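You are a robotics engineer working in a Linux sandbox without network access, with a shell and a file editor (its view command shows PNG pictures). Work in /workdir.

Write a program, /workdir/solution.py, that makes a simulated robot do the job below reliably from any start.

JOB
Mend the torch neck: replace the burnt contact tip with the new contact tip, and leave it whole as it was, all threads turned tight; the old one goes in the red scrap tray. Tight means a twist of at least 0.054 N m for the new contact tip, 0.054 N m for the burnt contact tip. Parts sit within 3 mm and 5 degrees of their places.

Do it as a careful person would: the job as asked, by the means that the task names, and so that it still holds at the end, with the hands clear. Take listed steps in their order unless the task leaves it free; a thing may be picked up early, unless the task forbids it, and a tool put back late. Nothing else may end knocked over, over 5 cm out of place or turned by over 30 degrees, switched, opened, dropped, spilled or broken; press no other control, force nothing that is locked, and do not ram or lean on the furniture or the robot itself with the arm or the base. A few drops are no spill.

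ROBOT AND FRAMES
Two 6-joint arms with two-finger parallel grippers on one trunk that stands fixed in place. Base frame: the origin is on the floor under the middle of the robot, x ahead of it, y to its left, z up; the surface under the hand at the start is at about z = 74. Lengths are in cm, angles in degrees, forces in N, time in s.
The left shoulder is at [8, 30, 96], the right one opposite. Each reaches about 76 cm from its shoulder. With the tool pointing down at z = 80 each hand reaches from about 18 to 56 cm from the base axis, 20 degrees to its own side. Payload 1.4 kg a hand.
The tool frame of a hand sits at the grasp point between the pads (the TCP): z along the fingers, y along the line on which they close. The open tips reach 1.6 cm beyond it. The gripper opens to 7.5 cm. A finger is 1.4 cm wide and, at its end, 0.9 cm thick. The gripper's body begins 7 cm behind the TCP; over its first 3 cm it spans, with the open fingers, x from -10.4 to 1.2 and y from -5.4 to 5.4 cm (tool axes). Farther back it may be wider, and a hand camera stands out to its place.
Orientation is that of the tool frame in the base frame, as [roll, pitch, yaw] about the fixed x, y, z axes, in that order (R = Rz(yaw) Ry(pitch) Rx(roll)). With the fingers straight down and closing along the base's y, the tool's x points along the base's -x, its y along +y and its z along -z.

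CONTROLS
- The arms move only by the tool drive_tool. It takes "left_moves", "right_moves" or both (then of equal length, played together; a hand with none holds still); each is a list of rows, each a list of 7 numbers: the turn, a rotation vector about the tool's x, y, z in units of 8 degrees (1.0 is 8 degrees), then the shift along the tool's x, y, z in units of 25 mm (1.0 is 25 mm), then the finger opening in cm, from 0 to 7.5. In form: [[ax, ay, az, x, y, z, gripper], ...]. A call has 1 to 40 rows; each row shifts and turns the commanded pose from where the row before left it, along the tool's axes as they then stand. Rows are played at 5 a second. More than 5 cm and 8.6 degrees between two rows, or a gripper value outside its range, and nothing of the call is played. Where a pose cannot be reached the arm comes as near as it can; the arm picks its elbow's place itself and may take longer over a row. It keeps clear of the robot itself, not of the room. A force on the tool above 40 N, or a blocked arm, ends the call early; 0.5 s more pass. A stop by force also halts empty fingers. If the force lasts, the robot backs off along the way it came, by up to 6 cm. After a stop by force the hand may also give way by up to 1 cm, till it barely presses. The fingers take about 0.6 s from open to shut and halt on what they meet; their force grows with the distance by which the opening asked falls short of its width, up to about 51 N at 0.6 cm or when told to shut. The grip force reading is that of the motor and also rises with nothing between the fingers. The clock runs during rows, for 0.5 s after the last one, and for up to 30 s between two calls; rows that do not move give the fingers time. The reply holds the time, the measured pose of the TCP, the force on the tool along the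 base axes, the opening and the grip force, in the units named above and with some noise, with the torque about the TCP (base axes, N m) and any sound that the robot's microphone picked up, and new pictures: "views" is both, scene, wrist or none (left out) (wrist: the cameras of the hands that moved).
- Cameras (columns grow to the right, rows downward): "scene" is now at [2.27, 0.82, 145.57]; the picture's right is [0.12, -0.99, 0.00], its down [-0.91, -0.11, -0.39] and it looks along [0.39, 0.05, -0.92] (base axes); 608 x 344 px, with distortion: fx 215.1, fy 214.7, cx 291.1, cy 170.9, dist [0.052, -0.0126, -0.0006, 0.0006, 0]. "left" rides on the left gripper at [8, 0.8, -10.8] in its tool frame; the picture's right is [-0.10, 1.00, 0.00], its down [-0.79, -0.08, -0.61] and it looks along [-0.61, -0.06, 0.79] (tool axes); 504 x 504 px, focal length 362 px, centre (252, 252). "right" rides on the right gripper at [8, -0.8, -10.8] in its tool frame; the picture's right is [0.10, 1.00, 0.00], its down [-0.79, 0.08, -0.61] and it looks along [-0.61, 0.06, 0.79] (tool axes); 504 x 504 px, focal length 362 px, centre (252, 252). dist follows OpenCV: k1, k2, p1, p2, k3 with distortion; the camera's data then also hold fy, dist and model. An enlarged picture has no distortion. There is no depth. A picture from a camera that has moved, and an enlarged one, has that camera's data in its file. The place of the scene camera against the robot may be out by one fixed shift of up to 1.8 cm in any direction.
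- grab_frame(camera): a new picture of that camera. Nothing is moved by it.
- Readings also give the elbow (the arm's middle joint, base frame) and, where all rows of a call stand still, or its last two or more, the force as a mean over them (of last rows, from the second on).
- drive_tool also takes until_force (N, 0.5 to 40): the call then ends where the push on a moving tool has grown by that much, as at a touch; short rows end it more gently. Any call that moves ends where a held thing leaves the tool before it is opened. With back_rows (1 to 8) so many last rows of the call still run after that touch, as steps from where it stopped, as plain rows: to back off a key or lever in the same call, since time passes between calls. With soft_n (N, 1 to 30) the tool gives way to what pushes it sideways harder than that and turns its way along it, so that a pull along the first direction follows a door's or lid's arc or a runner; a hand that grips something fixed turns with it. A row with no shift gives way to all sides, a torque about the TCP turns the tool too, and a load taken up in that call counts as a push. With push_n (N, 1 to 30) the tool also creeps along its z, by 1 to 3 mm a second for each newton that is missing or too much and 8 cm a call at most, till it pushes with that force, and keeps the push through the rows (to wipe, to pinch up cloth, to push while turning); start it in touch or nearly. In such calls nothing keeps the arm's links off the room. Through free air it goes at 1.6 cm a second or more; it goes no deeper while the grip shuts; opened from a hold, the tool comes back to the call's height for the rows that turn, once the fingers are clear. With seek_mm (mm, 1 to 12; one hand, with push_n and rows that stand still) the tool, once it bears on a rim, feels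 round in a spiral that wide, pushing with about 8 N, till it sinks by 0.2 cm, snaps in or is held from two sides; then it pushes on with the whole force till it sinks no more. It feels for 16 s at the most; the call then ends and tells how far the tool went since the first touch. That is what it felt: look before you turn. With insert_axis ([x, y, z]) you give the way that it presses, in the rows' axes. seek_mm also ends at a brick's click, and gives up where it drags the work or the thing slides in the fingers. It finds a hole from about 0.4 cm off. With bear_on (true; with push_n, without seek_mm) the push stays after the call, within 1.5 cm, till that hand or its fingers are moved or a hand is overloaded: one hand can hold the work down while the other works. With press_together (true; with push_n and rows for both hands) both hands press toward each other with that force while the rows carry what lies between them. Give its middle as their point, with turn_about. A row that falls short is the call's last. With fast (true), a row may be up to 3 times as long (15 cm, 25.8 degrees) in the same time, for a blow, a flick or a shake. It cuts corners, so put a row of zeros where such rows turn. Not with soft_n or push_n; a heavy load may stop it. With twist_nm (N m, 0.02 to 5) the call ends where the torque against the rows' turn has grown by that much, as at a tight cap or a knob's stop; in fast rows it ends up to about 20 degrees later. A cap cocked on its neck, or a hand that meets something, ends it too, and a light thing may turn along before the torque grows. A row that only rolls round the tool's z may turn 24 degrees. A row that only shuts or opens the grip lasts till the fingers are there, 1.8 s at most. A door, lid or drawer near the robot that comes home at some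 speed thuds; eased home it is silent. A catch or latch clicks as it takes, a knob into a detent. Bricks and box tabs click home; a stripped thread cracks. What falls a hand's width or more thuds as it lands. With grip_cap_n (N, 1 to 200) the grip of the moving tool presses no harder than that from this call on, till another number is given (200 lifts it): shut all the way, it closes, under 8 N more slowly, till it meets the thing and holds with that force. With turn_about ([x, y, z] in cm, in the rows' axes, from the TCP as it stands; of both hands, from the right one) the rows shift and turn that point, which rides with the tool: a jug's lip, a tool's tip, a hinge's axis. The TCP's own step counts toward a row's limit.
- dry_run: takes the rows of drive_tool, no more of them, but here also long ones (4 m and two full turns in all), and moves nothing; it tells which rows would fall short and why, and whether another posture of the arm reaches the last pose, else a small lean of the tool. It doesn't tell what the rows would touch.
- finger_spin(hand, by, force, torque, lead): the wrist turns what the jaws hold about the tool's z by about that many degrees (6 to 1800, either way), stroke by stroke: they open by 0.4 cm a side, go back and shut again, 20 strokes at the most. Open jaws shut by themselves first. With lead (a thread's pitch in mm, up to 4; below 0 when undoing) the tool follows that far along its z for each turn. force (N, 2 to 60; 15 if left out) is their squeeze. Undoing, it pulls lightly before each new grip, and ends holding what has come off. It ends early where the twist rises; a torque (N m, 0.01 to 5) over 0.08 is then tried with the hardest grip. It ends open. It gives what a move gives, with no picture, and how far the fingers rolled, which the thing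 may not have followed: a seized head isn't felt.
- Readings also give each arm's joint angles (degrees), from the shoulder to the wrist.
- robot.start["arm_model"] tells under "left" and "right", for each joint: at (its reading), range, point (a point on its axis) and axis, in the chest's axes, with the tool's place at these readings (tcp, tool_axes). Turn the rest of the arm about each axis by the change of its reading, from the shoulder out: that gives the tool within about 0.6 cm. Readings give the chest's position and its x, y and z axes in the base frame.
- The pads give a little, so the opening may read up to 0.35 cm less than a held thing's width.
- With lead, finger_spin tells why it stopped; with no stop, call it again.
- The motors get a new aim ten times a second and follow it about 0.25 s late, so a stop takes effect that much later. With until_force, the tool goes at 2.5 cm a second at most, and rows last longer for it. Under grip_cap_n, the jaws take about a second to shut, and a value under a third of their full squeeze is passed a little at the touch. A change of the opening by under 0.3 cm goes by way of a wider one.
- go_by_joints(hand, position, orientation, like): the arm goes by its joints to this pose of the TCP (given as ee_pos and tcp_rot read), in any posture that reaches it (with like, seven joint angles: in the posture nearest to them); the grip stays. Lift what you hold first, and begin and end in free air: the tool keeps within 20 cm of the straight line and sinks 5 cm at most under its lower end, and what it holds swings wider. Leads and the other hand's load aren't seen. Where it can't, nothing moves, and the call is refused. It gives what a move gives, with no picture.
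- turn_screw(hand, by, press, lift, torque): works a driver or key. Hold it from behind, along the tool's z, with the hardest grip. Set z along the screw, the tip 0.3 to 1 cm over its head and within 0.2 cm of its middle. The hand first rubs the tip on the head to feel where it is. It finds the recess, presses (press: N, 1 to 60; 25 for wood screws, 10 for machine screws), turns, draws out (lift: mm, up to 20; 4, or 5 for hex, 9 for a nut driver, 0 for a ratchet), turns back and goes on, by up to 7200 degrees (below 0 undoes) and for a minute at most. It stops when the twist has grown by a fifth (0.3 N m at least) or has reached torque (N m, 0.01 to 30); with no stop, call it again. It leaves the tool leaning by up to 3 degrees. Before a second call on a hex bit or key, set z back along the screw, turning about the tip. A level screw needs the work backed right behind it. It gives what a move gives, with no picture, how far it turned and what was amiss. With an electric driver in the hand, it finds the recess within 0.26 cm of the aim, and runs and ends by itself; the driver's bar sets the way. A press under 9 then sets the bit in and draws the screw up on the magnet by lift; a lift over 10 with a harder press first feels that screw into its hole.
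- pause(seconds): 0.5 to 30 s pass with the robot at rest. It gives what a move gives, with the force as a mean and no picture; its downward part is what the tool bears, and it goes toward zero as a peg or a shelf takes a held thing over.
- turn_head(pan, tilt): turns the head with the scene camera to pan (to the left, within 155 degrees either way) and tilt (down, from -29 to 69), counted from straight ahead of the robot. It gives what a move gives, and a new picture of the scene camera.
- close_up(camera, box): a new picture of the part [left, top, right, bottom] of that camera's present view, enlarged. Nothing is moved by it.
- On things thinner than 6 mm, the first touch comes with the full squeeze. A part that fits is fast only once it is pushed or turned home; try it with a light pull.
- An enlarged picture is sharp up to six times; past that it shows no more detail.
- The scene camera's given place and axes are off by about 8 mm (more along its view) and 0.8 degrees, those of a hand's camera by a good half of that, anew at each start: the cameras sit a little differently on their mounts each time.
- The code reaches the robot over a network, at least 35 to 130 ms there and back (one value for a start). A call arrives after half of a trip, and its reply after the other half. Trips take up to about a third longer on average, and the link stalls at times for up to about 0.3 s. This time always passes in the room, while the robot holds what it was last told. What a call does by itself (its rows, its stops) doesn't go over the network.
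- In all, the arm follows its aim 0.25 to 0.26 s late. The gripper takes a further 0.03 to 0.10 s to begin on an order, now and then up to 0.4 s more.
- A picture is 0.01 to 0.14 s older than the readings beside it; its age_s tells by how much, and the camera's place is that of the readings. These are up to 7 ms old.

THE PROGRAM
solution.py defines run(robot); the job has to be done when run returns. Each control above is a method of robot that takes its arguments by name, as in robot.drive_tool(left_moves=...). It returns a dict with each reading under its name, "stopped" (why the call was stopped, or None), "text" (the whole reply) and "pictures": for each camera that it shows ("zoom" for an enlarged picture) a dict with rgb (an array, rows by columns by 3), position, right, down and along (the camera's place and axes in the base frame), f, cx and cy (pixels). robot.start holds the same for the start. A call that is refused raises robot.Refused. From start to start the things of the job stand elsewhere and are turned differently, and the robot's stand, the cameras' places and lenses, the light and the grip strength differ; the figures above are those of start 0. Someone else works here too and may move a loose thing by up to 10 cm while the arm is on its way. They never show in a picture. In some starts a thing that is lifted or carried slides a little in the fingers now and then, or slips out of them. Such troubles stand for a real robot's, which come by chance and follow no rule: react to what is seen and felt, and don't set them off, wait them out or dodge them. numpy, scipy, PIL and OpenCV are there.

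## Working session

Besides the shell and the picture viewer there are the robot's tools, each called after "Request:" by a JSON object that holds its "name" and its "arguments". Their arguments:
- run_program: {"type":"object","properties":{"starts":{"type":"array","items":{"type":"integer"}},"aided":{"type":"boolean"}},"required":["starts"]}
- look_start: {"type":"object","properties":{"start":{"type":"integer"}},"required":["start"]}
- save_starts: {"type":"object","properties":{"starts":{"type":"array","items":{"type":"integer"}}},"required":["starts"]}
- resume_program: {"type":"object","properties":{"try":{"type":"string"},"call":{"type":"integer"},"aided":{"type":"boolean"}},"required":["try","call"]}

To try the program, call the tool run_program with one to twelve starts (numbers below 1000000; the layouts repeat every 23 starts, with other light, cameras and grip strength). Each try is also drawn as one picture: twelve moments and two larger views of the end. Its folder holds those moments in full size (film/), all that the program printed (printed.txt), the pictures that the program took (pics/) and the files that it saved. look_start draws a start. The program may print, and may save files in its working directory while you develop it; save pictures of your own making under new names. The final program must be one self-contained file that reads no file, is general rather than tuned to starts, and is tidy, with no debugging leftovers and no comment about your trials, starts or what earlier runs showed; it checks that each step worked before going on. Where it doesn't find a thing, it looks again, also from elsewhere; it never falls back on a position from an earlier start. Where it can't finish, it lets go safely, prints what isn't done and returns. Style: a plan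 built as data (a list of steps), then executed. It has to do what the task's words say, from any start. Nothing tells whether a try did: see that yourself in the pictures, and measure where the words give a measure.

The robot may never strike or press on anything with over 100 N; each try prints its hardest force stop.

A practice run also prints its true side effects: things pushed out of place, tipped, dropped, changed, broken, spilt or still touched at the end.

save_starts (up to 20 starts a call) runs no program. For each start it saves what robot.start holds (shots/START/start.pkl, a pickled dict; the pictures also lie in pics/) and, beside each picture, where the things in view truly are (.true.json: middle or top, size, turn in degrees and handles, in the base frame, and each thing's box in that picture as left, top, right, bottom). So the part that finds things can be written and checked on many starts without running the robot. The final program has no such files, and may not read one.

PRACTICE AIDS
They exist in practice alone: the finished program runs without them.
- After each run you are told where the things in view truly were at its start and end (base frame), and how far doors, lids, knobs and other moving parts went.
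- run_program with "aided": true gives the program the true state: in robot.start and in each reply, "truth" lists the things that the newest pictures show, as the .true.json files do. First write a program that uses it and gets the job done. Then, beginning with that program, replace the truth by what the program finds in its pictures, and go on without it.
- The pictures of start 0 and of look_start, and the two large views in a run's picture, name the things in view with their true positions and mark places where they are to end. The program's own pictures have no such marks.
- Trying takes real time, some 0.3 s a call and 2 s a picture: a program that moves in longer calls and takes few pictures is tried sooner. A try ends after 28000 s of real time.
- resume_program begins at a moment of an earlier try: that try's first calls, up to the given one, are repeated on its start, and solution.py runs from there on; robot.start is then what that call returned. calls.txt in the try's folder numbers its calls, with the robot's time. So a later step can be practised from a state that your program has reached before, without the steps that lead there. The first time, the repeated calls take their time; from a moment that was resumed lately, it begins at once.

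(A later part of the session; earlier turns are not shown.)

```bash
cd /workdir; ls; wc -l src/*.py; cat tools/build.sh tools/final.sh
```

```text
__pycache__
bak
log.txt
pics
runs
shots
solution.py
src
start0
tmp
tools
   116 src/a_base.py
   310 src/b_arm.py
   230 src/c_fit.py
   210 src/d_eye.py
    58 src/dbg.py
   428 src/e_hand.py
   704 src/f_job.py
     9 src/head.py
    22 src/x_dry.py
     6 src/z_dev.py
    35 src/z_drop.py
    18 src/z_lay.py
  2146 total
#!/bin/bash
# build.sh file... : dev build with debug hooks
cd /workdir; cat src/a_base.py src/dbg.py src/b_arm.py src/c_fit.py src/d_eye.py $(ls src/e_hand.py src/f_job.py 2>/dev/null) "$@" > solution.py; python3 -m py_compile solution.py
#!/bin/bash
# final.sh : the finished program, without the notes
cd /workdir; cat src/head.py src/a_base.py src/b_arm.py src/c_fit.py src/d_eye.py src/e_hand.py src/f_job.py | grep -vE '^\s*note\(' | python3 -c "
import sys,re
s=re.sub(r'\n{4,}','\n\n\n',sys.stdin.read()).rstrip()+'\n'
open('solution.py','w').write(s)"; python3 -m py_compile solution.py; grep -n "note(" solution.py; wc solution.py
```

```bash
cd /workdir; cat src/a_base.py src/b_arm.py
```

```text
import collections
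import functools
import itertools
import math

import cv2
import numpy as np
from scipy.ndimage import gaussian_filter1d
from scipy.optimize import least_squares
from scipy.spatial.transform import Rotation

UP = np.array([0.0, 0.0, 1.0])
TABLE = 74.0


class Trouble(Exception):
    """A step did not work out."""


# ---------------------------------------------------------------- geometry

def unit(v):
    return v / np.linalg.norm(v, axis=-1, keepdims=True)


def turn(vector):
    """Rotation matrix of a rotation vector in radians."""
    return cv2.Rodrigues(np.array(vector, float))[0]


def turn_vector(matrix):
    return Rotation.from_matrix(matrix).as_rotvec()


def pose(rotation, position):
    out = np.eye(4)
    out[:3, :3], out[:3, 3] = rotation, position
    return out


def apply(frame, points):
    return np.asarray(points) @ frame[:3, :3].T + frame[:3, 3]


def shifted(frame, shift):
    return pose(frame[:3, :3], frame[:3, 3] + shift)


def swung(frame, pivot, vector):
    """The frame turned about a point of the room."""
    rotation = turn(vector)
    return pose(rotation @ frame[:3, :3], pivot + rotation @ (frame[:3, 3] - pivot))


def blend(a, b, share):
    rotation = a[:3, :3] @ turn(share * turn_vector(a[:3, :3].T @ b[:3, :3]))
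    return pose(rotation, a[:3, 3] + share * (b[:3, 3] - a[:3, 3]))


def heading(yaw):
    return np.array([math.cos(math.radians(yaw)), math.sin(math.radians(yaw)), 0.0])


def yaw_of(vector):
    return math.degrees(math.atan2(vector[1], vector[0]))


def wrapped(degrees):
    return (degrees + 180) % 360 - 180


def flat_pose(point, yaw):
    """A frame that lies on the bench."""
    return pose(turn(UP * math.radians(yaw)), [point[0], point[1], TABLE])


def backed(tool, distance):
    return shifted(tool, -distance * tool[:3, 2])


def tool_pose(point, yaw, lean, held=(0.0, 0.0, 0.0)):
    """Fingers down, leaning toward yaw, with the tool's point `held` at `point`."""
    rotation = turn(UP * math.radians(yaw)) @ turn([0, -math.radians(lean), 0]) @ np.diag([-1.0, 1.0, -1.0])
    return pose(rotation, np.asarray(point) - rotation @ held)


def angle(a, b):
    return math.degrees(math.acos(np.clip(unit(a) @ unit(b), -1, 1)))


def camera_pose(picture):
    axes = np.array([picture["right"], picture["down"], picture["along"]]).T
    return pose(Rotation.from_matrix(axes).as_matrix(), picture["position"])


def pixel(picture, points):
    """Array indices (column, row) of points given in the camera's frame."""
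    flat = points[..., :2] / points[..., 2:]
    k = picture.get("dist", (0, 0))
    r2 = (flat ** 2).sum(-1, keepdims=True)
    flat = flat * (1 + k[0] * r2 + k[1] * r2 ** 2)
    return flat * [picture["f"], picture.get("fy", picture["f"])] + [picture["cx"] - 0.5, picture["cy"] - 0.5]


def ray(picture, pixels):
    """Directions (z = 1) in the camera's frame of pixels of an undistorted picture."""
    flat = (np.asarray(pixels, float) + 0.5 - [picture["cx"], picture["cy"]]) / picture["f"]
    return np.concatenate([flat, np.ones_like(flat[..., :1])], -1)


def ground(picture, pixels, level):
    """Where the rays of pixels meet a level plane."""
    camera = picture["camera"]
    rays = ray(picture, pixels) @ camera[:3, :3].T
    return camera[:3, 3] + rays * (level - camera[2, 3]) / np.minimum(rays[..., 2:], -1e-3)


# ---------------------------------------------------------------- the arm

JOINTS = [0, 1, 3, 4, 5, 6]
FRICTION = np.array([0.4, 1.7, 1.05, 1.1, 1.05, 0.8])    # degrees by which a moving joint trails its aim
SCATTER = np.array([0.12, 0.3, 0.25, 0.2, 0.18, 0.18])   # degrees by which a short move misses
STIFFNESS = np.array([1.4, 1.4, 1.4, 0.18, 0.18, 0.18])  # N m for each degree by which a joint trails
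PLAY = np.array([0.17, 0, 0, 0, 0, 0])                   # degrees of backlash to either side
# Errors that are calibrated: joint zeros, sag, camera shift, camera turn, shift of the whole arm.
ERROR_SIZE = np.array([2.0] * 6 + [1.5] * 3 + [0.45] * 3 + [0.5] * 3 + [2.0, 2.0, 0.1])
HAND_CORNERS = np.array([(-10.4, y, z) for y in (-5.4, 0, 5.4) for z in (-6.5, -10)]
                        + [(1.2, -5.4, -8), (1.2, 5.4, -8), (10.3, 0, -12), (0, 0, 1.6), (-7.9, 0, -18), (-4.4, 0, -26)])


class Arm:
    """One arm: its kinematics, the calibration of its errors, and moves that make up for friction."""

    def __init__(self, robot, side):
        self.robot, self.side = robot, side
        model = robot.start["arm_model"][side]
        chest = np.array(robot.start["chest position"])
        self.zero = np.array(model["at"])[JOINTS]
        self.limits = np.array(model["range"])[JOINTS]
        self.points = np.array(model["point"])[JOINTS] + chest
        self.axes = unit(np.array(model["axis"])[JOINTS])
        self.home = pose(Rotation.from_matrix(np.array(model["tool_axes"]).T).as_matrix(), model["tcp"] + chest)
        self.mount = np.linalg.inv(self.home) @ camera_pose(robot.start["pictures"][side])
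        self.errors = np.zeros(len(ERROR_SIZE))
        self.lag = np.array([FRICTION, FRICTION])
        self.slack = np.zeros(6)
        self.q = self.zero.copy()
        self.aim = None
        self.grip = 7.5
        self.cast = 1.0
        self.read(robot.start)

    # -- kinematics

    def chain(self, q):
        """Tool pose and Jacobian (per radian) for joint angles."""
        rotation, shift, axes, points = np.eye(3), np.zeros(3), np.empty((6, 3)), np.empty((6, 3))
        for j in range(6):
            axes[j], points[j] = rotation @ self.axes[j], rotation @ self.points[j] + shift
            step = turn(axes[j] * math.radians(q[j] - self.zero[j]))
            rotation, shift = step @ rotation, points[j] + step @ (shift - points[j])
        tool = pose(rotation, shift) @ self.home
        return tool, np.vstack([np.cross(axes, tool[:3, 3] - points).T, axes.T])

    def invert(self, tool, seed):
        """Joint angles near the seed for a tool pose, or None."""
        q, weight = np.array(seed, float), np.array([1, 1, 1, 20, 20, 20.0])
        for _ in range(30):
            now, jacobian = self.chain(q)
            miss = np.r_[tool[:3, 3] - now[:3, 3], turn_vector(tool[:3, :3] @ now[:3, :3].T)] * weight
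            if np.linalg.norm(miss) < 1e-3:
                return q
            jacobian = jacobian * weight[:, None]
            step = np.degrees(np.linalg.solve(jacobian.T @ jacobian + 0.05 * np.eye(6), jacobian.T @ miss))
            q += step * min(1, 20 / np.abs(step).max())
        return None

    def levers(self, q):
        """How much the hand's weight loads the three pitch joints."""
        tool, jacobian = self.chain(q)
        arm = tool[:3, :3] @ [-4.0, 0.0, -11.0]
        return -(jacobian[2] + np.cross(jacobian[3:].T, arm)[:, 2])[1:4] / 30

    def bias(self, q, slack, errors=None):
        """True joint angles less their readings."""
        errors = self.errors if errors is None else errors
        return errors[:6] + np.r_[0, errors[6:9] * self.levers(q), 0, 0] - slack

    def tool(self, q=None, slack=None, errors=None):
        """Where the tool truly is."""
        q, slack = self.q if q is None else q, self.slack if slack is None else slack
        errors = self.errors if errors is None else errors
        return shifted(self.chain(q + self.bias(q, slack, errors))[0], errors[15:])

    def eye(self, errors=None):
        """The hand camera's true pose in the tool's frame."""
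        errors = self.errors if errors is None else errors
        return pose(turn(np.radians(errors[12:15])) @ self.mount[:3, :3], self.mount[:3, 3] + errors[9:12])

    def camera(self):
        return self.tool() @ self.eye()

    def yaw(self):
        return yaw_of(self.tool()[:3, 1]) - 90

    def bearing(self, point):
        return yaw_of(point - self.errors[15:] - self.points[0])

    def reach(self, point):
        return np.linalg.norm((point - self.points[0])[:2])

    def seed(self, tool):
        """Joint angles from which the search for a pose converges."""
        bearing = self.bearing(tool[:3, 3])
        roll = wrapped(yaw_of(tool[:3, 1]) - 90 - bearing)
        return np.array([bearing * self.axes[0][2], 25, 90, 55, 90, roll * self.axes[5][2]])

    def solve(self, tool, seed=None, margin=3.0):
        """Readings at which the tool truly has this pose, well inside the joints' ranges, or None."""
        true = self.invert(shifted(tool, -self.errors[15:]), self.seed(tool) if seed is None else seed)
        if true is None:
            return None
        q = true - self.bias(true, self.slack)
        q = true - self.bias(q, self.slack)
        inside = (q > self.limits[:, 0] + margin).all() and (q < self.limits[:, 1] - margin).all()
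        return q if inside and q[2] > 26 + 2 * margin and self.body_gap(q) > margin - 1.5 else None

    def body_gap(self, q):
        """How far the hand is from the robot's stand, its trunk and the arm's own foot."""
        corners = apply(self.chain(q)[0], HAND_CORNERS)
        x, y, z = corners.T
        foot = np.linalg.norm((corners - self.points[0])[:, :2], axis=1)
        return min(np.maximum(x - 17, z - 90).min(), np.maximum(x - 16.5, np.abs(y) - 15).min(), foot.min() - 8.5, 80 - q[2] / 2)

    # -- talking to the robot

    def read(self, reply):
        side = self.side
        rough = np.array(reply[side + "_joint angles"])[JOINTS]
        rotation = Rotation.from_euler("xyz", reply[side + "_tcp_rot"], degrees=True).as_matrix()
        fine = self.invert(pose(rotation, reply[side + "_ee_pos"]), rough)
        q = rough if fine is None or np.abs(fine - rough).max() > 1 else fine
        self.slack = np.clip(self.slack + q - self.q, -PLAY, PLAY)
        self.q, self.reply = q, reply
        self.opening = reply[side + "_opening"]
        self.force = np.array(reply[side + "_force"])
        self.moment = np.array(reply[side + "_moment"])

    def anchor(self):
        """Make the commanded pose a known one: the pose that the hand has now."""
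        q = np.clip(self.q, self.limits[:, 0] + 1, self.limits[:, 1] - 1)
        tool = self.chain(q)[0]
        euler = Rotation.from_matrix(tool[:3, :3]).as_euler("xyz", degrees=True)
        self.read(self.robot.go_by_joints(hand=self.side, position=tool[:3, 3].tolist(), orientation=euler.tolist()))
        self.aim = q

    def send(self, aims, grip=None, **options):
        """Play joint aims as rows."""
        if self.aim is None:
            self.anchor()
        grips = np.broadcast_to(self.grip if grip is None else grip, len(aims))
        rows, last = [], self.aim
        for aim, opening in zip(aims, grips):
            aim = np.clip(aim, self.limits[:, 0] + 0.5, self.limits[:, 1] - 0.5)
            for count in itertools.count(1):
                tools = [self.chain(last + (aim - last) * k / count)[0] for k in range(count + 1)]
                steps = [np.linalg.inv(a) @ b for a, b in zip(tools, tools[1:])]
                part = np.array([np.r_[np.degrees(turn_vector(s[:3, :3])) / 8, s[:3, 3] / 2.5, opening] for s in steps])
                if np.linalg.norm(part[:, :3], axis=1).max() < 1.05 and np.linalg.norm(part[:, 3:6], axis=1).max() < 1.9:
                    break
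            rows += part.tolist()
            last = aim
        self.aim, self.grip = last, float(grips[-1])
        for first in range(0, len(rows), 40):
            self.drive(rows[first:first + 40], **options)

    def drive(self, rows, **options):
        reply = self.robot.drive_tool(**{self.side + "_moves": rows}, **options)
        self.read(reply)
        if reply["stopped"] or "out of reach" in reply["text"]:
            self.aim = None
            raise Trouble("the %s arm stopped: %s" % (self.side, reply["stopped"] or "out of reach"))

    # -- moves

    def led(self, path):
        """Aims that make the joints follow a path of joint angles in spite of their friction."""
        aims, last, way = [], self.q, np.zeros(6)
        moving = np.ptp([last] + path, axis=0) > 0.7 * SCATTER
        for q in path:
            way = np.clip(way + (q - last) / 0.06, -1, 1) * moving
            aims.append(q + way * np.where(way > 0, self.lag[0], self.lag[1]))
            last = q
        return aims

    def follow(self, path, grip=None, **options):
        """Run along a path of joint angles and come to rest at its end."""
        aims = self.led(path)
        self.send(aims + [aims[-1]] * 2 + [path[-1]], grip, **options)

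    def trace(self, tools):
        """Joint angles along a row of true tool poses."""
        path = [self.q]
        for tool in tools:
            path.append(self.solve(tool, path[-1], margin=0.5))
            if path[-1] is None:
                raise Trouble("a place is out of the %s arm's reach" % self.side)
        return path[1:]

    def line(self, target, step=1.0):
        """Joint angles along the straight way to a true tool pose."""
        start = self.tool()
        far = np.linalg.norm(target[:3, 3] - start[:3, 3])
        swing = np.degrees(np.linalg.norm(turn_vector(start[:3, :3].T @ target[:3, :3])))
        count = max(1, math.ceil(far / step), math.ceil(swing / 4))
        return self.trace(blend(start, target, k / count) for k in range(1, count + 1))

    def arc(self, start, pivot, degrees, rise=0.0):
        """Joint angles for a turn about an upright axis."""
        count = max(1, math.ceil(abs(degrees) / 5))
        shares = np.arange(1, count + 1) / count
        return self.trace(shifted(swung(start, pivot, UP * math.radians(degrees * s)), UP * rise * s) for s in shares)

    def sweep(self, q, start=None):
        """Joint angles on the direct way between two postures."""
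        start = self.q if start is None else start
        far = np.linalg.norm(self.chain(q)[0][:3, 3] - self.chain(start)[0][:3, 3])
        count = max(1, math.ceil(np.abs((q - start) / [4, 4, 5, 5, 5, 7]).max()), math.ceil(far / 2))
        return [start + (q - start) * k / count for k in range(1, count + 1)]

    def slide(self, target, step=1.0, grip=None):
        self.follow(self.line(target, step), grip)

    def motions(self, point):
        """How a point of the tool moves (a column for each joint, per radian)."""
        tool, jacobian = self.chain(self.q)
        return jacobian[:3] + np.cross(jacobian[3:].T, tool[:3, :3] @ point).T

    def shoulder_way(self, point):
        """How a point of the tool moves when the shoulder alone raises it by 1 cm, and the joints' turn for that."""
        way = self.motions(point)[:, 1]
        return way / way[2], np.eye(6)[1] * math.degrees(1 / way[2])

    def per_newton(self, point):
        """By how much the joints' aims must lead for a point of the tool to push straight down with 1 N."""
        return -self.motions(point)[2] / 100 / STIFFNESS

    def bob(self, point, level):
        """Bring a point of the tool to a level by the shoulder alone; friction keeps the other joints still."""
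        self.anchor()
        step = self.shoulder_way(point)[1] * (level - apply(self.tool(), point)[2])
        self.follow([self.q + step * share for share in np.linspace(0.2, 1, 5)])

    def miss(self, target, point, tolerance, way=UP):
        """How far a point of the tool and the tool's attitude are from a target, in units of the tolerance
        (tool x, tool y, height, tilt, yaw), and how the joints change that. A miss along `way` is one of height."""
        now, jacobian = self.tool(), self.chain(self.q)[1]
        across = unit(now[:3, 1] * [1, 1, 0])
        scale = np.zeros((6, 6))
        scale[:3, :3] = np.array([np.cross(UP, across), across, UP]) / np.array(tolerance[:3])[:, None]
        scale[:2, 2] = -scale[:2, :2] @ way[:2]
        scale[3:, 3:] = np.diag(1 / np.radians([tolerance[3], tolerance[3], tolerance[4]]))
        jacobian[:3] = self.motions(point)
        miss = np.r_[apply(target, point) - apply(now, point), turn_vector(target[:3, :3] @ now[:3, :3].T)]
        return scale @ miss, scale @ jacobian * math.pi / 180

    def nudge(self, miss, jacobian):
        """Move those joints that are likely to leave the least miss, and learn their friction.
        Returns whether any move promised a gain."""
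        best, step = 0.8 * (miss ** 2).sum(), np.zeros(6)
        for count in range(1, 7):
            for chosen in map(list, itertools.combinations(range(6), count)):
                part = jacobian[:, chosen]
                change = np.linalg.solve(part.T @ part + 0.01 * np.eye(count), part.T @ miss)
                scatter = np.maximum(SCATTER[chosen], 1.6 * SCATTER[chosen] - np.abs(change))
                cost = ((miss - part @ change) ** 2).sum() + ((part * scatter) ** 2).sum()
                if cost < best:
                    best, step = cost, np.zeros(6)
                    step[chosen] = change
        if not step.any():
            return False
        way = np.sign(step)
        before, goal = self.q, self.q + step + np.abs(way) * (way * PLAY - self.slack)
        aim = goal + way * np.where(way > 0, self.lag[0], self.lag[1])
        self.send([aim] * 3 + [goal])
        for j in np.flatnonzero(way):
            row = int(way[j] < 0)
            trailed = (aim[j] - self.q[j]) * way[j]
            moved = (self.q[j] - before[j]) * way[j] > 0.08
            lag = self.lag[row, j] + (0.4 * (trailed - self.lag[row, j]) if moved else 0.12)
            self.lag[row, j] = np.clip(lag, 0.4 * FRICTION[j], 1.8 * FRICTION[j])
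        return True

    def settle(self, target, point, tolerance, tries=6, way=UP):
        """Nudge the joints till the tool is within the tolerance of a target. Returns the miss that is left."""
        self.anchor()
        miss, jacobian = self.miss(target, point, tolerance, way)
        for _ in range(tries):
            if np.abs(miss).max() < 1 or not self.nudge(miss, jacobian):
                break
            miss, jacobian = self.miss(target, point, tolerance, way)
        note("settle", miss=miss * np.array(tolerance)[[0, 1, 2, 3, 3, 4]], tries=_)
        return np.abs(miss).max()

    def fingers(self, opening, rows=4, **options):
        """Set the opening with the arm at rest."""
        if self.aim is None:
            self.anchor()
        self.send([self.aim] * rows, opening, **options)

    # -- pictures

    def snap(self):
        picture = self.robot.grab_frame(camera=self.side)["pictures"][self.side]
        self.cast = colour_cast(picture["rgb"])
        return dict(picture, camera=self.camera(), cast=self.cast)

    def zoom(self, points, border=12, most=6):
        """An enlarged picture that takes in these points, given in the hand camera's frame."""
        view = self.robot.start["pictures"][self.side]
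        size, pixels = len(view["rgb"]), pixel(view, np.reshape(points, (-1, 3)))
        low, high = pixels.min(0), pixels.max(0)
        half = int(np.clip((high - low).max() / 2 + border, size / 2 / most, size / 2))
        x, y = np.clip((low + high) / 2, half, size - half).astype(int).tolist()
        reply = self.robot.close_up(camera=self.side, box=[x - half, y - half, x + half, y + half])
        return dict(reply["pictures"]["zoom"], camera=self.camera(), cast=self.cast)
```

```bash
cd /workdir; cat src/e_hand.py
```

```text
# ---------------------------------------------------------------- the hand

HELD = np.array([0.0, 0.0, 1.0])    # the point between the pads through which a gripped part's axis runs
HOVER = 8.0                         # how far behind a grip the hand stops to look
CLEAR_VIEW = 0.62                   # a sighting of more than this quality is a sure one
# A fingertip and the edges of its outline, in the tool's frame with y counted outward from the pad.
FINGERTIP = np.array([0.68, 0.16, 1.42])
FINGER_EDGES = [((0.54, 0.005, 1.52), (-0.06, 0.005, 1.52), 12), ((0.64, 0.295, 1.29), (0.64, 0.46, 0.44), 12),
                ((0.68, 0.12, 1.415), (0.68, 0.22, 1.415), 7), ((0.65, 0.02, 1.39), (0.65, 0.07, 1.39), 4)]
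# The wrist's motors don't roll with the tool: their centre in the tool's frame, and points on them (ahead, aside, up).
WRIST_CENTRE = np.array([-4.4, 0.0, -16.6])
WRIST = np.array([(x, *(radius * heading(yaw)[:2])) for yaw in range(0, 360, 20)
                  for x, radius in ((3, 4.3), (5, 4.3), (7, 4.3), (9, 4.3), (9, 2))]
                 + [4.5 * heading(yaw)[[0, 2, 1]] + (0, y, 7.4) for yaw in range(0, 360, 30) for y in (-4, 0, 4)])
# Views of the neck for the calibration: yaw from the arm's bearing, lean, distance, height over the nozzle's foot.
CALIBRATION_VIEWS = [(0, 20, 5, 13), (-55, 15, 3, 10.5), (-75, 45, 6, 7.5), (-25, 25, 4, 9.6), (0, 45, 6, 7.5),
                     (75, 45, 6, 7.5), (55, 15, 3, 10.5), (25, 8, 3, 10.5), (0, 15, 3, 9.6)]


@functools.lru_cache(maxsize=None)
def hand_points(opening):
    """Points on the fingers, the gripper's body and the camera, in the tool's frame."""
    points = []
    for back in (0.1, 0.8, 1.6, 2.6, 3.6, 4.6, 5.6, 6.6, 7.6):
        for x in np.linspace(-0.7 - 1.18 * back, 0.7, 2 + int(1.2 * back)):
            points += [(x, side * (opening / 2 + y), 1.6 - back) for y in (0, 0.9 + 0.18 * back) for side in (-1, 1)]
    points += itertools.product(np.linspace(-10.4, 1.2, 9), np.linspace(-5.4, 5.4, 9), (-6.5, -10))
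    points += [3.5 * heading(yaw) + [-4.4, 0, z] for yaw in range(0, 360, 36) for z in range(-12, -22, -2)]
    points += itertools.product((6.9, 8.6, 10.3), (-2.5, -0.8, 0.8, 2.5), (-9.9, -11.6, -13.3))
    points += itertools.product((2.5, 4, 5.5), (-1.2, 1.2), (-11,))
    return np.array(points, float)


def upright(hold, foot, yaw):
    """The tool pose in which a held part stands upright with its foot at this point."""
    return pose(turn(UP * math.radians(yaw)), foot) @ np.linalg.inv(hold.frame())


def lean_of(hold):
    """The tool's lean at which a held part is upright."""
    return math.degrees(math.atan2(-hold.axis[0], -hold.axis[2]))


def skew(part, yaw):
    """By how many degrees a lying part's axis is off a yaw."""
    return 0 if part.place.standing() else wrapped(2 * (yaw_of(part.place.axis) - yaw)) / 2


def grip_pose(part, yaw, lean):
    """The tool pose for gripping a part; for a lying one the yaw is drawn onto its axis."""
    lowest = 0.6 * math.cos(math.radians(lean)) + 0.7 * abs(math.sin(math.radians(lean)))
    rise = 0 if part.place.standing() else max(0, lowest + 0.08 - part.shape.radius)
    return tool_pose(part.place.at(part.grip) + rise * UP, yaw + skew(part, yaw), lean, HELD)


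class Hand(Arm):
    """An arm that knows the bench: it keeps clear of things, looks at parts, and picks them up."""

    def __init__(self, robot, side, bench):
        super().__init__(robot, side)
        self.bench = bench
        self.part = self.hold = None    # the loose part in the fingers, and its pose in the tool's frame
        self.gripped_at = 0.0           # the yaw at which that part was picked up
        self.calibrated = False
        outward = 1 if side == "left" else -1
        self.rest_q = self.solve(tool_pose([30, 40 * outward, TABLE + 24], 22 * outward, 20))

    # -- keeping clear of things

    def outline(self):
        points = hand_points(round(self.opening, 1))
        if self.part is None:
            return points
        return np.vstack([points, self.part.shape.hull(self.hold.origin, self.hold.axis)[:, ::3].reshape(-1, 3)])

    def wrist(self, tool):
        centre = apply(tool, WRIST_CENTRE)
        aside = heading(self.bearing(centre) + 90)
        ahead = unit(np.cross(tool[:3, 2], aside))
        return centre + WRIST @ [ahead, aside, np.cross(ahead, aside)]

    def clearance(self, q):
        tool = self.tool(q)
        points = np.vstack([apply(tool, self.outline()), self.wrist(tool)])
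        return min(self.bench.distances(points).min(), points[:, 2].min() - TABLE)

    def room(self, tool, opening, skip=()):
        """The hand's clearance in a pose, as a share of what is wanted; little is wanted near the grip."""
        points = np.vstack([apply(tool, hand_points(round(opening, 1))), self.wrist(tool)])
        far = np.linalg.norm(points - apply(tool, HELD), axis=1)
        gaps = np.minimum(self.bench.distances(points, skip), np.where(far > 4, points[:, 2] - TABLE, np.inf))
        return (gaps / np.minimum(0.3 + 0.12 * far, 1.5)).min()

    def raised(self, q, level):
        """A posture over this one in which all of the hand is above a level; failing that, the same posture."""
        tool = self.tool(q)
        bearing = self.bearing(tool[:3, 3])
        for tilt, out in ((0, 0), (8, 0), (0, 3), (16, 0), (-8, 3), (24, 0), (0, 7), (32, 0), (45, 0), (30, -5)):
            tilted = swung(tool, tool[:3, 3], heading(bearing - 90) * math.radians(tilt))
            lift = level - apply(tilted, self.outline())[:, 2].min()
            if tilt == 0 and lift <= 0:
                break
            found = self.solve(shifted(tilted, max(lift, 0) * UP + out * heading(bearing)), q, margin=2)
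            if found is not None:
                return found
        return q

    def route(self, goal):
        """A free path to a posture, or None: up, over all things, and down; if need be, by way of the middle of the reach."""
        wanted = min(1.5, self.clearance(self.q) - 0.3, self.clearance(goal) - 0.3)
        gap = min(0.3, self.body_gap(self.q) - 0.3)
        middles = [[]] + [[np.array([bearing, 22, 62, 75, 90, 0])] for bearing in ((self.q + goal)[0] / 2, self.q[0], goal[0])]
        for middle, level in itertools.product(middles, TABLE + np.array([8.5, 12, 15.5, 19, 23])):
            stops = [self.q, self.raised(self.q, level), *middle, self.raised(goal, level), goal]
            path = []
            for a, b in zip(stops, stops[1:]):
                path += [] if a is b else self.sweep(b, a) + [b]
            if all(self.clearance(q) > wanted and self.body_gap(q) > gap for q in path):
                return path
        return None

    def travel(self, goal):
        path = self.route(goal)
        if path is None:
            raise Trouble("the %s hand has no free way" % self.side)
        self.follow(path)

    def go(self, tool):
        goal = self.solve(tool)
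        if goal is None:
            raise Trouble("a place is out of the %s arm's reach" % self.side)
        self.travel(goal)

    def resting(self):
        return np.abs(self.q - self.rest_q).max() < 5

    def rest(self):
        if not self.resting():
            self.travel(self.rest_q)

    def widest_turn(self, poses, most, opening, aside=0):
        """The widest span of yaws, up to `most` degrees, in which the hand can take all of `poses(yaw)`; or None.
        Its middle is to be about `aside` degrees off the arm's bearing."""
        best = self.bearing(poses(0)[0][:3, 3]) + aside

        @functools.lru_cache(maxsize=None)
        def works(yaw):
            tools = poses(best + yaw)
            return all(self.room(tool, opening) > 0.6 and self.solve(tool, margin=4) is not None for tool in tools)
        for span in range(most, -1, -20):
            for middle in sorted(range(-120, 121, 10), key=abs):
                if all(works(yaw) for yaw in range(middle - span // 2, middle + span // 2 + 1, 10)):
                    return best + middle - span // 2, best + middle + span // 2
        return None

    # -- looking

    def look_from(self, point, yaw, lean):
        """Bring the hand to a point, with as little more than this lean as its reach allows; whether it could be done."""
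        goals = (self.solve(tool_pose(point, yaw, lean + more)) for more in range(0, 41, 5))
        goal = next((goal for goal in goals if goal is not None and self.clearance(goal) > 1.0), None)
        path = None if goal is None else self.route(goal)
        if path is not None:
            self.follow(path)
        return path is not None

    def hidden(self, points):
        """Which points, in the hand camera's frame, the gripper hides."""
        share = np.linspace(0.01, 0.7, 70)[:, None]
        x, y, z = np.moveaxis(apply(self.eye(), points[:, None] * (1 - share)), -1, 0)
        back, out = 1.65 - z, np.abs(y) - self.opening / 2
        finger = (back > 0) & (out > 0.04) & (out < 0.4 + 0.25 * back) & (x < 0.75) & (x > -0.7 - 1.18 * back)
        return (finger | ((z < -5.8) & (x < 1.3) & (np.abs(y) < 5.5))).any(1)

    def sight(self, shape, colour, guess, reach, doubt, frame=None):
        """Find a part within `reach` cm and about `doubt` degrees of a guess, or None. Both are in the
        room's frame, unless the camera's pose in another frame is given."""
        frame = self.camera() if frame is None else frame
        guess = guess.moved(np.linalg.inv(frame))
        origin = guess.origin
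        if reach > 0.8:
            picture = self.snap()
            origin, score = match(shape, picture, colour(picture), origin, guess.axis, reach)
            if score < 0.25:
                return None
        picture = self.zoom(shape.hull(origin, guess.axis))
        origin, score = match(shape, picture, colour(picture), origin, guess.axis, 0.8)
        found = fit(shape, picture, origin, guess.axis, doubt, self.hidden)
        note("sight", arm=self, picture=picture, found=found, shape=shape, guess=guess, score=score)
        return found.moved(frame) if found.quality > 0.45 and score > 0.15 else None

    def examine(self, part, around, reach):
        """Look for a part, standing or lying, within `reach` cm of a point; its pose in the room, or None."""
        for guesses in self.bench.candidates(part, self.snap())[:3]:
            if np.linalg.norm((guesses[0].at(part.shape.middle) - around)[:2]) > reach:
                continue
            lying = [guess for guess in guesses if not guess.standing()]
            turned = [guess for guess in lying if guess.axis @ lying[0].axis < 0]
            chosen = [guess for guess in guesses if guess.standing() or guess in lying[:1] + turned[:1]]
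            seen = [guess.moved(np.linalg.inv(self.camera())) for guess in chosen]
            picture = self.zoom([part.shape.hull(guess.origin, guess.axis) for guess in seen], 6)
            colour, best = part.colour(picture), Sighting(around, UP, 0.45)
            for guess, start in zip(chosen, seen):
                origin = match(part.shape, picture, colour, start.origin, start.axis, 1.0)[0]
                found = fit(part.shape, picture, origin, start.axis, 2 if guess.standing() else 6, self.hidden)
                note("sight", arm=self, picture=picture, found=found, shape=part.shape, guess=start, score=guess.quality)
                found = found.moved(self.camera())
                middle = found.at(part.shape.middle)
                rise, along = (middle - guess.at(part.shape.middle))[2], middle - self.camera()[:3, 3]
                if not -0.9 < rise < 1.7:    # a part that merges with its shadow seems nearer than it is
                    middle = middle - along * rise / along[2]
                    found = Sighting(middle - part.shape.middle * guess.axis, guess.axis, min(found.quality, CLEAR_VIEW))
                if found.quality > best.quality and abs(rise) < 3.5:
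                    best = found
                if best.quality > 0.72:
                    break
            if best.quality > 0.45:
                return best
        return None

    def check_hold(self):
        """See how the held part sits in the fingers now; whether it could be made out."""
        shape, middle = self.part.shape, self.hold.at(self.part.grip)
        for reach, swing in ((0.8, 0), (2.5, 0), (2.5, 20), (2.5, -20), (2.5, 40), (2.5, -40)):
            self.feel()
            guess = self.hold.moved(swung(np.eye(4), middle, [0, math.radians(swing), 0]))
            found = self.sight(shape, self.part.colour, guess, reach, 10, self.eye())
            if found is not None and abs(found.at(self.part.grip)[1]) < 0.4:
                self.hold = found
                return True
        return False

    def feel(self):
        """Make sure that the held part is still between the pads."""
        if self.opening < 0.5:
            name, self.part = self.part.name, None
            raise Trouble("the %s slipped out of the fingers" % name)

    # -- calibration

    def watch_fingertips(self, evidence):
        """Each fingertip of the open hand in the tool's frame, and the ray along which the hand camera sees it.
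        The evidence adds up from view to view, since only what lies behind the fingers changes."""
        fingertips = []
        for side in (-1, 1):
            in_tool = pose(np.diag([1, side, 1]), [0, side * 3.75, 0])
            finger = np.linalg.inv(self.mount) @ in_tool
            picture = self.zoom(apply(finger, FINGERTIP), most=4.5)
            down, right = np.gradient(cv2.GaussianBlur(picture["rgb"].astype(np.float32), (0, 0), 1.1), axis=(0, 1))
            size = len(down)
            for a, b, count in FINGER_EDGES:
                points = pixel(picture, apply(finger, np.linspace(a, b, count))) - pixel(picture, apply(finger, FINGERTIP))
                x, y = unit(points[-1] - points[0]).tolist()
                edge = np.linalg.norm(down * x - right * y, axis=2) - np.linalg.norm(right * x + down * y, axis=2)
                edge = np.pad(np.log1p(np.maximum(edge, 0) / 2), size)
                for column, row in np.rint(points).astype(int) + size:
                    evidence[side] += edge[row:row + size, column:column + size]
            at = np.unravel_index(np.argmax(evidence[side]), (size, size))
            note("fingertip", side_=side, at=at, top=evidence[side].max())
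            fingertips.append((apply(in_tool, FINGERTIP), ray(picture, at[::-1])))
        return fingertips

    def fit_errors(self, views, fingertips, shape):
        """Fit the arm's errors to its views of the upright neck and of its own fingertips.
        Returns by how many times their usual error each view and the worse fingertip miss."""
        def misses(errors):
            eye, out = self.eye(errors), []
            for q, slack, seen in views:
                found = seen.moved(self.tool(q, slack, errors) @ eye)
                out.append((found.at(shape.middle) - self.bench.neck - shape.middle * UP) / 0.08)
                out.append(np.degrees(found.axis[:2]) / (0.3 if shape is NOZZLE else 1.0))
            for end, direction in fingertips:
                end = apply(np.linalg.inv(eye), end)
                out.append((end[:2] - direction[:2] * end[2]) / 0.015)
            return np.concatenate(out + [errors / ERROR_SIZE])
        result = least_squares(misses, np.zeros(len(ERROR_SIZE)), loss="soft_l1", f_scale=2.0, max_nfev=40)
        self.errors, left = result.x, np.abs(result.fun[:-len(ERROR_SIZE)])
        note("calibrate", errors=result.x, rest=result.fun[:-len(result.x)])
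        return left[:-4].reshape(-1, 5).max(1), left[-4:].max()

    def calibrate(self):
        """Look at the neck from all sides, to learn where the hand and its camera truly are."""
        neck = self.bench.neck
        shape, colour = (NOZZLE, copper) if self.bench.on_neck(self.bench.nozzle) else (HOLDER, brass)
        views, misses, finger_miss, evidence = [], np.zeros(0), 0, {-1: 0, 1: 0}
        self.errors = np.zeros(len(ERROR_SIZE))
        self.fingers(7.5)
        fingertips = self.watch_fingertips(evidence)
        for offset, lean, distance, height in CALIBRATION_VIEWS:
            yaw = self.bearing(neck) + offset
            if not self.look_from(neck + UP * (height if views else max(height, 13)) - distance * heading(yaw), yaw, lean):
                continue
            if len(views) < 4 or finger_miss > 4:
                fingertips = self.watch_fingertips(evidence)
            seen = self.sight(shape, colour, Sighting(neck, UP), 2.5 if views else 7, 8)
            if seen is not None:
                views.append((self.q, self.slack, seen.moved(np.linalg.inv(self.camera()))))
                misses, finger_miss = self.fit_errors(views, fingertips, shape)
        if (misses < 3).sum() < 4 or finger_miss > 8:
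            raise Trouble("the %s hand's views of the neck and of its fingers don't agree" % self.side)
        self.calibrated = True

    # -- gripping

    def grips(self, part, skip):
        """The ways (cost, yaw, lean) in which the hand could grip a part and touch nothing but the parts in `skip`."""
        place, opening = part.place, 2 * part.shape.radius + 2.2
        bearing = self.bearing(part.middle())
        if place.standing():
            choices = itertools.product(bearing + np.arange(-105, 106, 15), (15, 22, 30, 38, 45, 52))
        else:
            choices = itertools.product(yaw_of(place.axis) + np.array([0, 180]), (-28, -15, 0, 15, 30, 40, 50))
        for yaw, lean in choices:
            tool = grip_pose(part, yaw, lean)
            room = min(self.room(backed(tool, back), opening, skip) for back in (0, 2, 4, 6, HOVER))
            for back in (0, HOVER):
                line = np.linspace(part.middle(), apply(backed(tool, back), self.eye()[:3, 3]), 20)[2:]
                room = min(room, 0.6 + self.bench.distances(line, skip).min() / 2)
            held_at = lean if part is self.bench.burnt else lean_of(place.moved(np.linalg.inv(tool)))
            if room > 0.4:
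                cost = abs(held_at - 15) / 25 + (held_at < -30) + (wrapped(yaw - bearing) / 70) ** 2
                cost += 2 * sum(hand is self and abs(wrapped(yaw - y)) < 20 and abs(lean - l) < 10 for hand, y, l in part.tried)
                yield cost + 6 * max(0, 1.3 - room) ** 2, yaw, lean

    def pinches(self, part):
        """The ways (cost, tool pose, opening) in which the hand could get any hold on a part, coming straight down.
        The fingers may close on a lying part at an angle, which turns it."""
        shape, place, bearing = part.shape, part.place, self.bearing(part.middle())
        floor = place.origin[2] if place.standing() else part.middle()[2] - shape.radius
        shares = [0.5] if place.standing() else [0.5, 0.3, 0.7, 0.13, 0.85]
        for share, yaw in itertools.product(shares, bearing + np.arange(-120, 121, 10)):
            point, off = place.at(share * shape.length), math.radians(abs(skew(part, yaw)))
            if off > math.radians(52):
                continue
            opening = min(7.5, (2 * shape.radius + 1.8 * math.sin(off)) / math.cos(off) + 1.5)
            for lean, roll in itertools.product((-28, -15, 0, 15, 28, 40), (0, -12, 12)):
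                tool = swung(tool_pose(point, yaw, lean, HELD), point, heading(yaw) * math.radians(roll))
                rise = max(0, floor + 0.15 - apply(tool, hand_points(round(opening, 1))[:8])[:, 2].min())
                tool = shifted(tool, rise * UP)
                room = self.room(tool, opening) if rise < 0.55 else 0
                if room > 0.45 and self.room(shifted(tool, 2 * UP), opening) > 0.45:
                    cost = 2 * off ** 2 + 3 * abs(share - 0.5) + abs(roll) / 20 + rise
                    yield cost + 8 * max(0, 1.1 - room) ** 2, tool, opening

    def can_slide(self, part, tool, opening, shift):
        """Whether the hand can come down to a pose, slide a part by a shift, and draw back."""
        tools = [shifted(tool, share * shift) for share in (1, 0.75, 0.5, 0.25)]
        tools += [backed(tools[0], 5), shifted(tool, 5 * UP)]
        return all(self.room(t, opening, [part]) > 0.45 for t in tools) and all(self.solve(t) is not None for t in tools[::2])

    def lifted(self, part, tool):
        """Where the hand takes a part that it has gripped."""
        return shifted(tool, 8.5 * UP) if self.bench.on_neck(part) else shifted(backed(tool, 5), 2 * UP)

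    def close_in(self, part, yaw, lean):
        """From the hover, bring the fingers round a part, watching it all the way, and shut them."""
        def look():
            found = self.sight(part.shape, part.colour, part.place, 0.8, 2 if part.place.standing() else 6)
            if found is None:
                raise Trouble("the %s is not where it was" % part.name)
            part.place = found
            return grip_pose(part, yaw, lean)
        tolerance = (0.2, 0.1, 0.2, 2.5, 6) if part.place.standing() else (0.25, 0.15, 0.1, 2.5, 4)
        self.anchor()
        self.slide(backed(grip_pose(part, yaw, lean), 3.5), 0.8)
        self.slide(look(), 0.5)
        for _ in range(3):
            target = look()
            if np.abs(self.miss(target, HELD, tolerance)[0]).max() < 1.3:
                break
            self.settle(target, HELD, tolerance, 4)
        hold = part.place.moved(np.linalg.inv(self.tool()))
        self.fingers(2 * part.shape.radius + 0.7, 2, grip_cap_n=200)
        self.fingers(0)
        self.check_grip(part)
        hold.origin[1] -= hold.at(part.grip)[1]
        self.part, self.hold, self.gripped_at = part, hold, self.yaw()

    def check_grip(self, part):
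        if abs(self.opening - 2 * part.shape.radius) > 0.5:
            raise Trouble("the fingers did not close on the %s" % part.name)

    def pull(self, height, enough, gently=False):
        """Pull upward with growing force, by aiming up to `height` cm higher; whether the hand rose `enough`.
        A gentle pull ends as soon as the hand's lag and the force together show that it is held."""
        start, q = self.tool(), self.q
        aims = self.led(self.line(shifted(start, (height - 0.01) * UP), 0.2))
        for last in range(3, len(aims) + 1, 3):
            self.send(aims[last - 3:last] + [aims[last - 1]])
            aimed, rose = 0.2 * last, (self.tool() - start)[2, 3]
            note("pull", aim=round(aimed, 1), rose=round(rose, 2), force=self.force)
            if rose > enough:
                return True
            if gently and aimed - rose - 0.05 * self.force[2] > 0.5 + 0.4 * aimed:
                break
        self.send([q])
        return False

    def comes_free(self):
        """Whether what the fingers hold follows a light pull."""
        return self.pull(1.8, 0.65, gently=True)

    def let_go(self, back=5.0):
        """Open the fingers a little and draw them back from what they held, as far as the arm reaches."""
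        self.anchor()
        self.fingers(min(7.5, self.opening + 2.2) if self.grip < 1 else self.grip)
        self.part = None
        tools = [backed(self.tool(), far) for far in np.arange(back, -0.5, -1)]
        self.slide(next((tool for tool in tools if self.solve(tool, self.q, margin=1) is not None), tools[-1]), 0.8)

    def laid(self, point, yaw, lean):
        """The tool pose in which the held part just touches down, with its middle over a point."""
        tool = tool_pose(point, yaw, lean)
        middle, lowest = apply(tool, self.hold.at(self.part.shape.middle)), apply(tool, self.outline())[:, 2].min()
        return shifted(tool, point - [middle[0], middle[1], lowest])

    def ways_down(self, point, leans, rise, aside=0):
        """The yaws and leans for putting the held part down at a point from `rise` cm over it, the best first.
        The yaw is to be about `aside` degrees off the arm's bearing."""
        choices = itertools.product(range(-90, 91, 15), leans)
        for offset, lean in sorted(choices, key=lambda choice: abs(abs(choice[0]) - aside) + 2 * abs(choice[1] - leans[0])):
            yaw = self.bearing(point) + offset
            tool = self.laid(point, yaw, lean)
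            tools = [tool, shifted(tool, 5 * UP), shifted(tool, rise * UP), backed(tool, 5), backed(tool, rise)]
            if all(self.room(t, self.opening + 2) > 0.9 and self.solve(t) is not None for t in tools):
                yield yaw, lean
```

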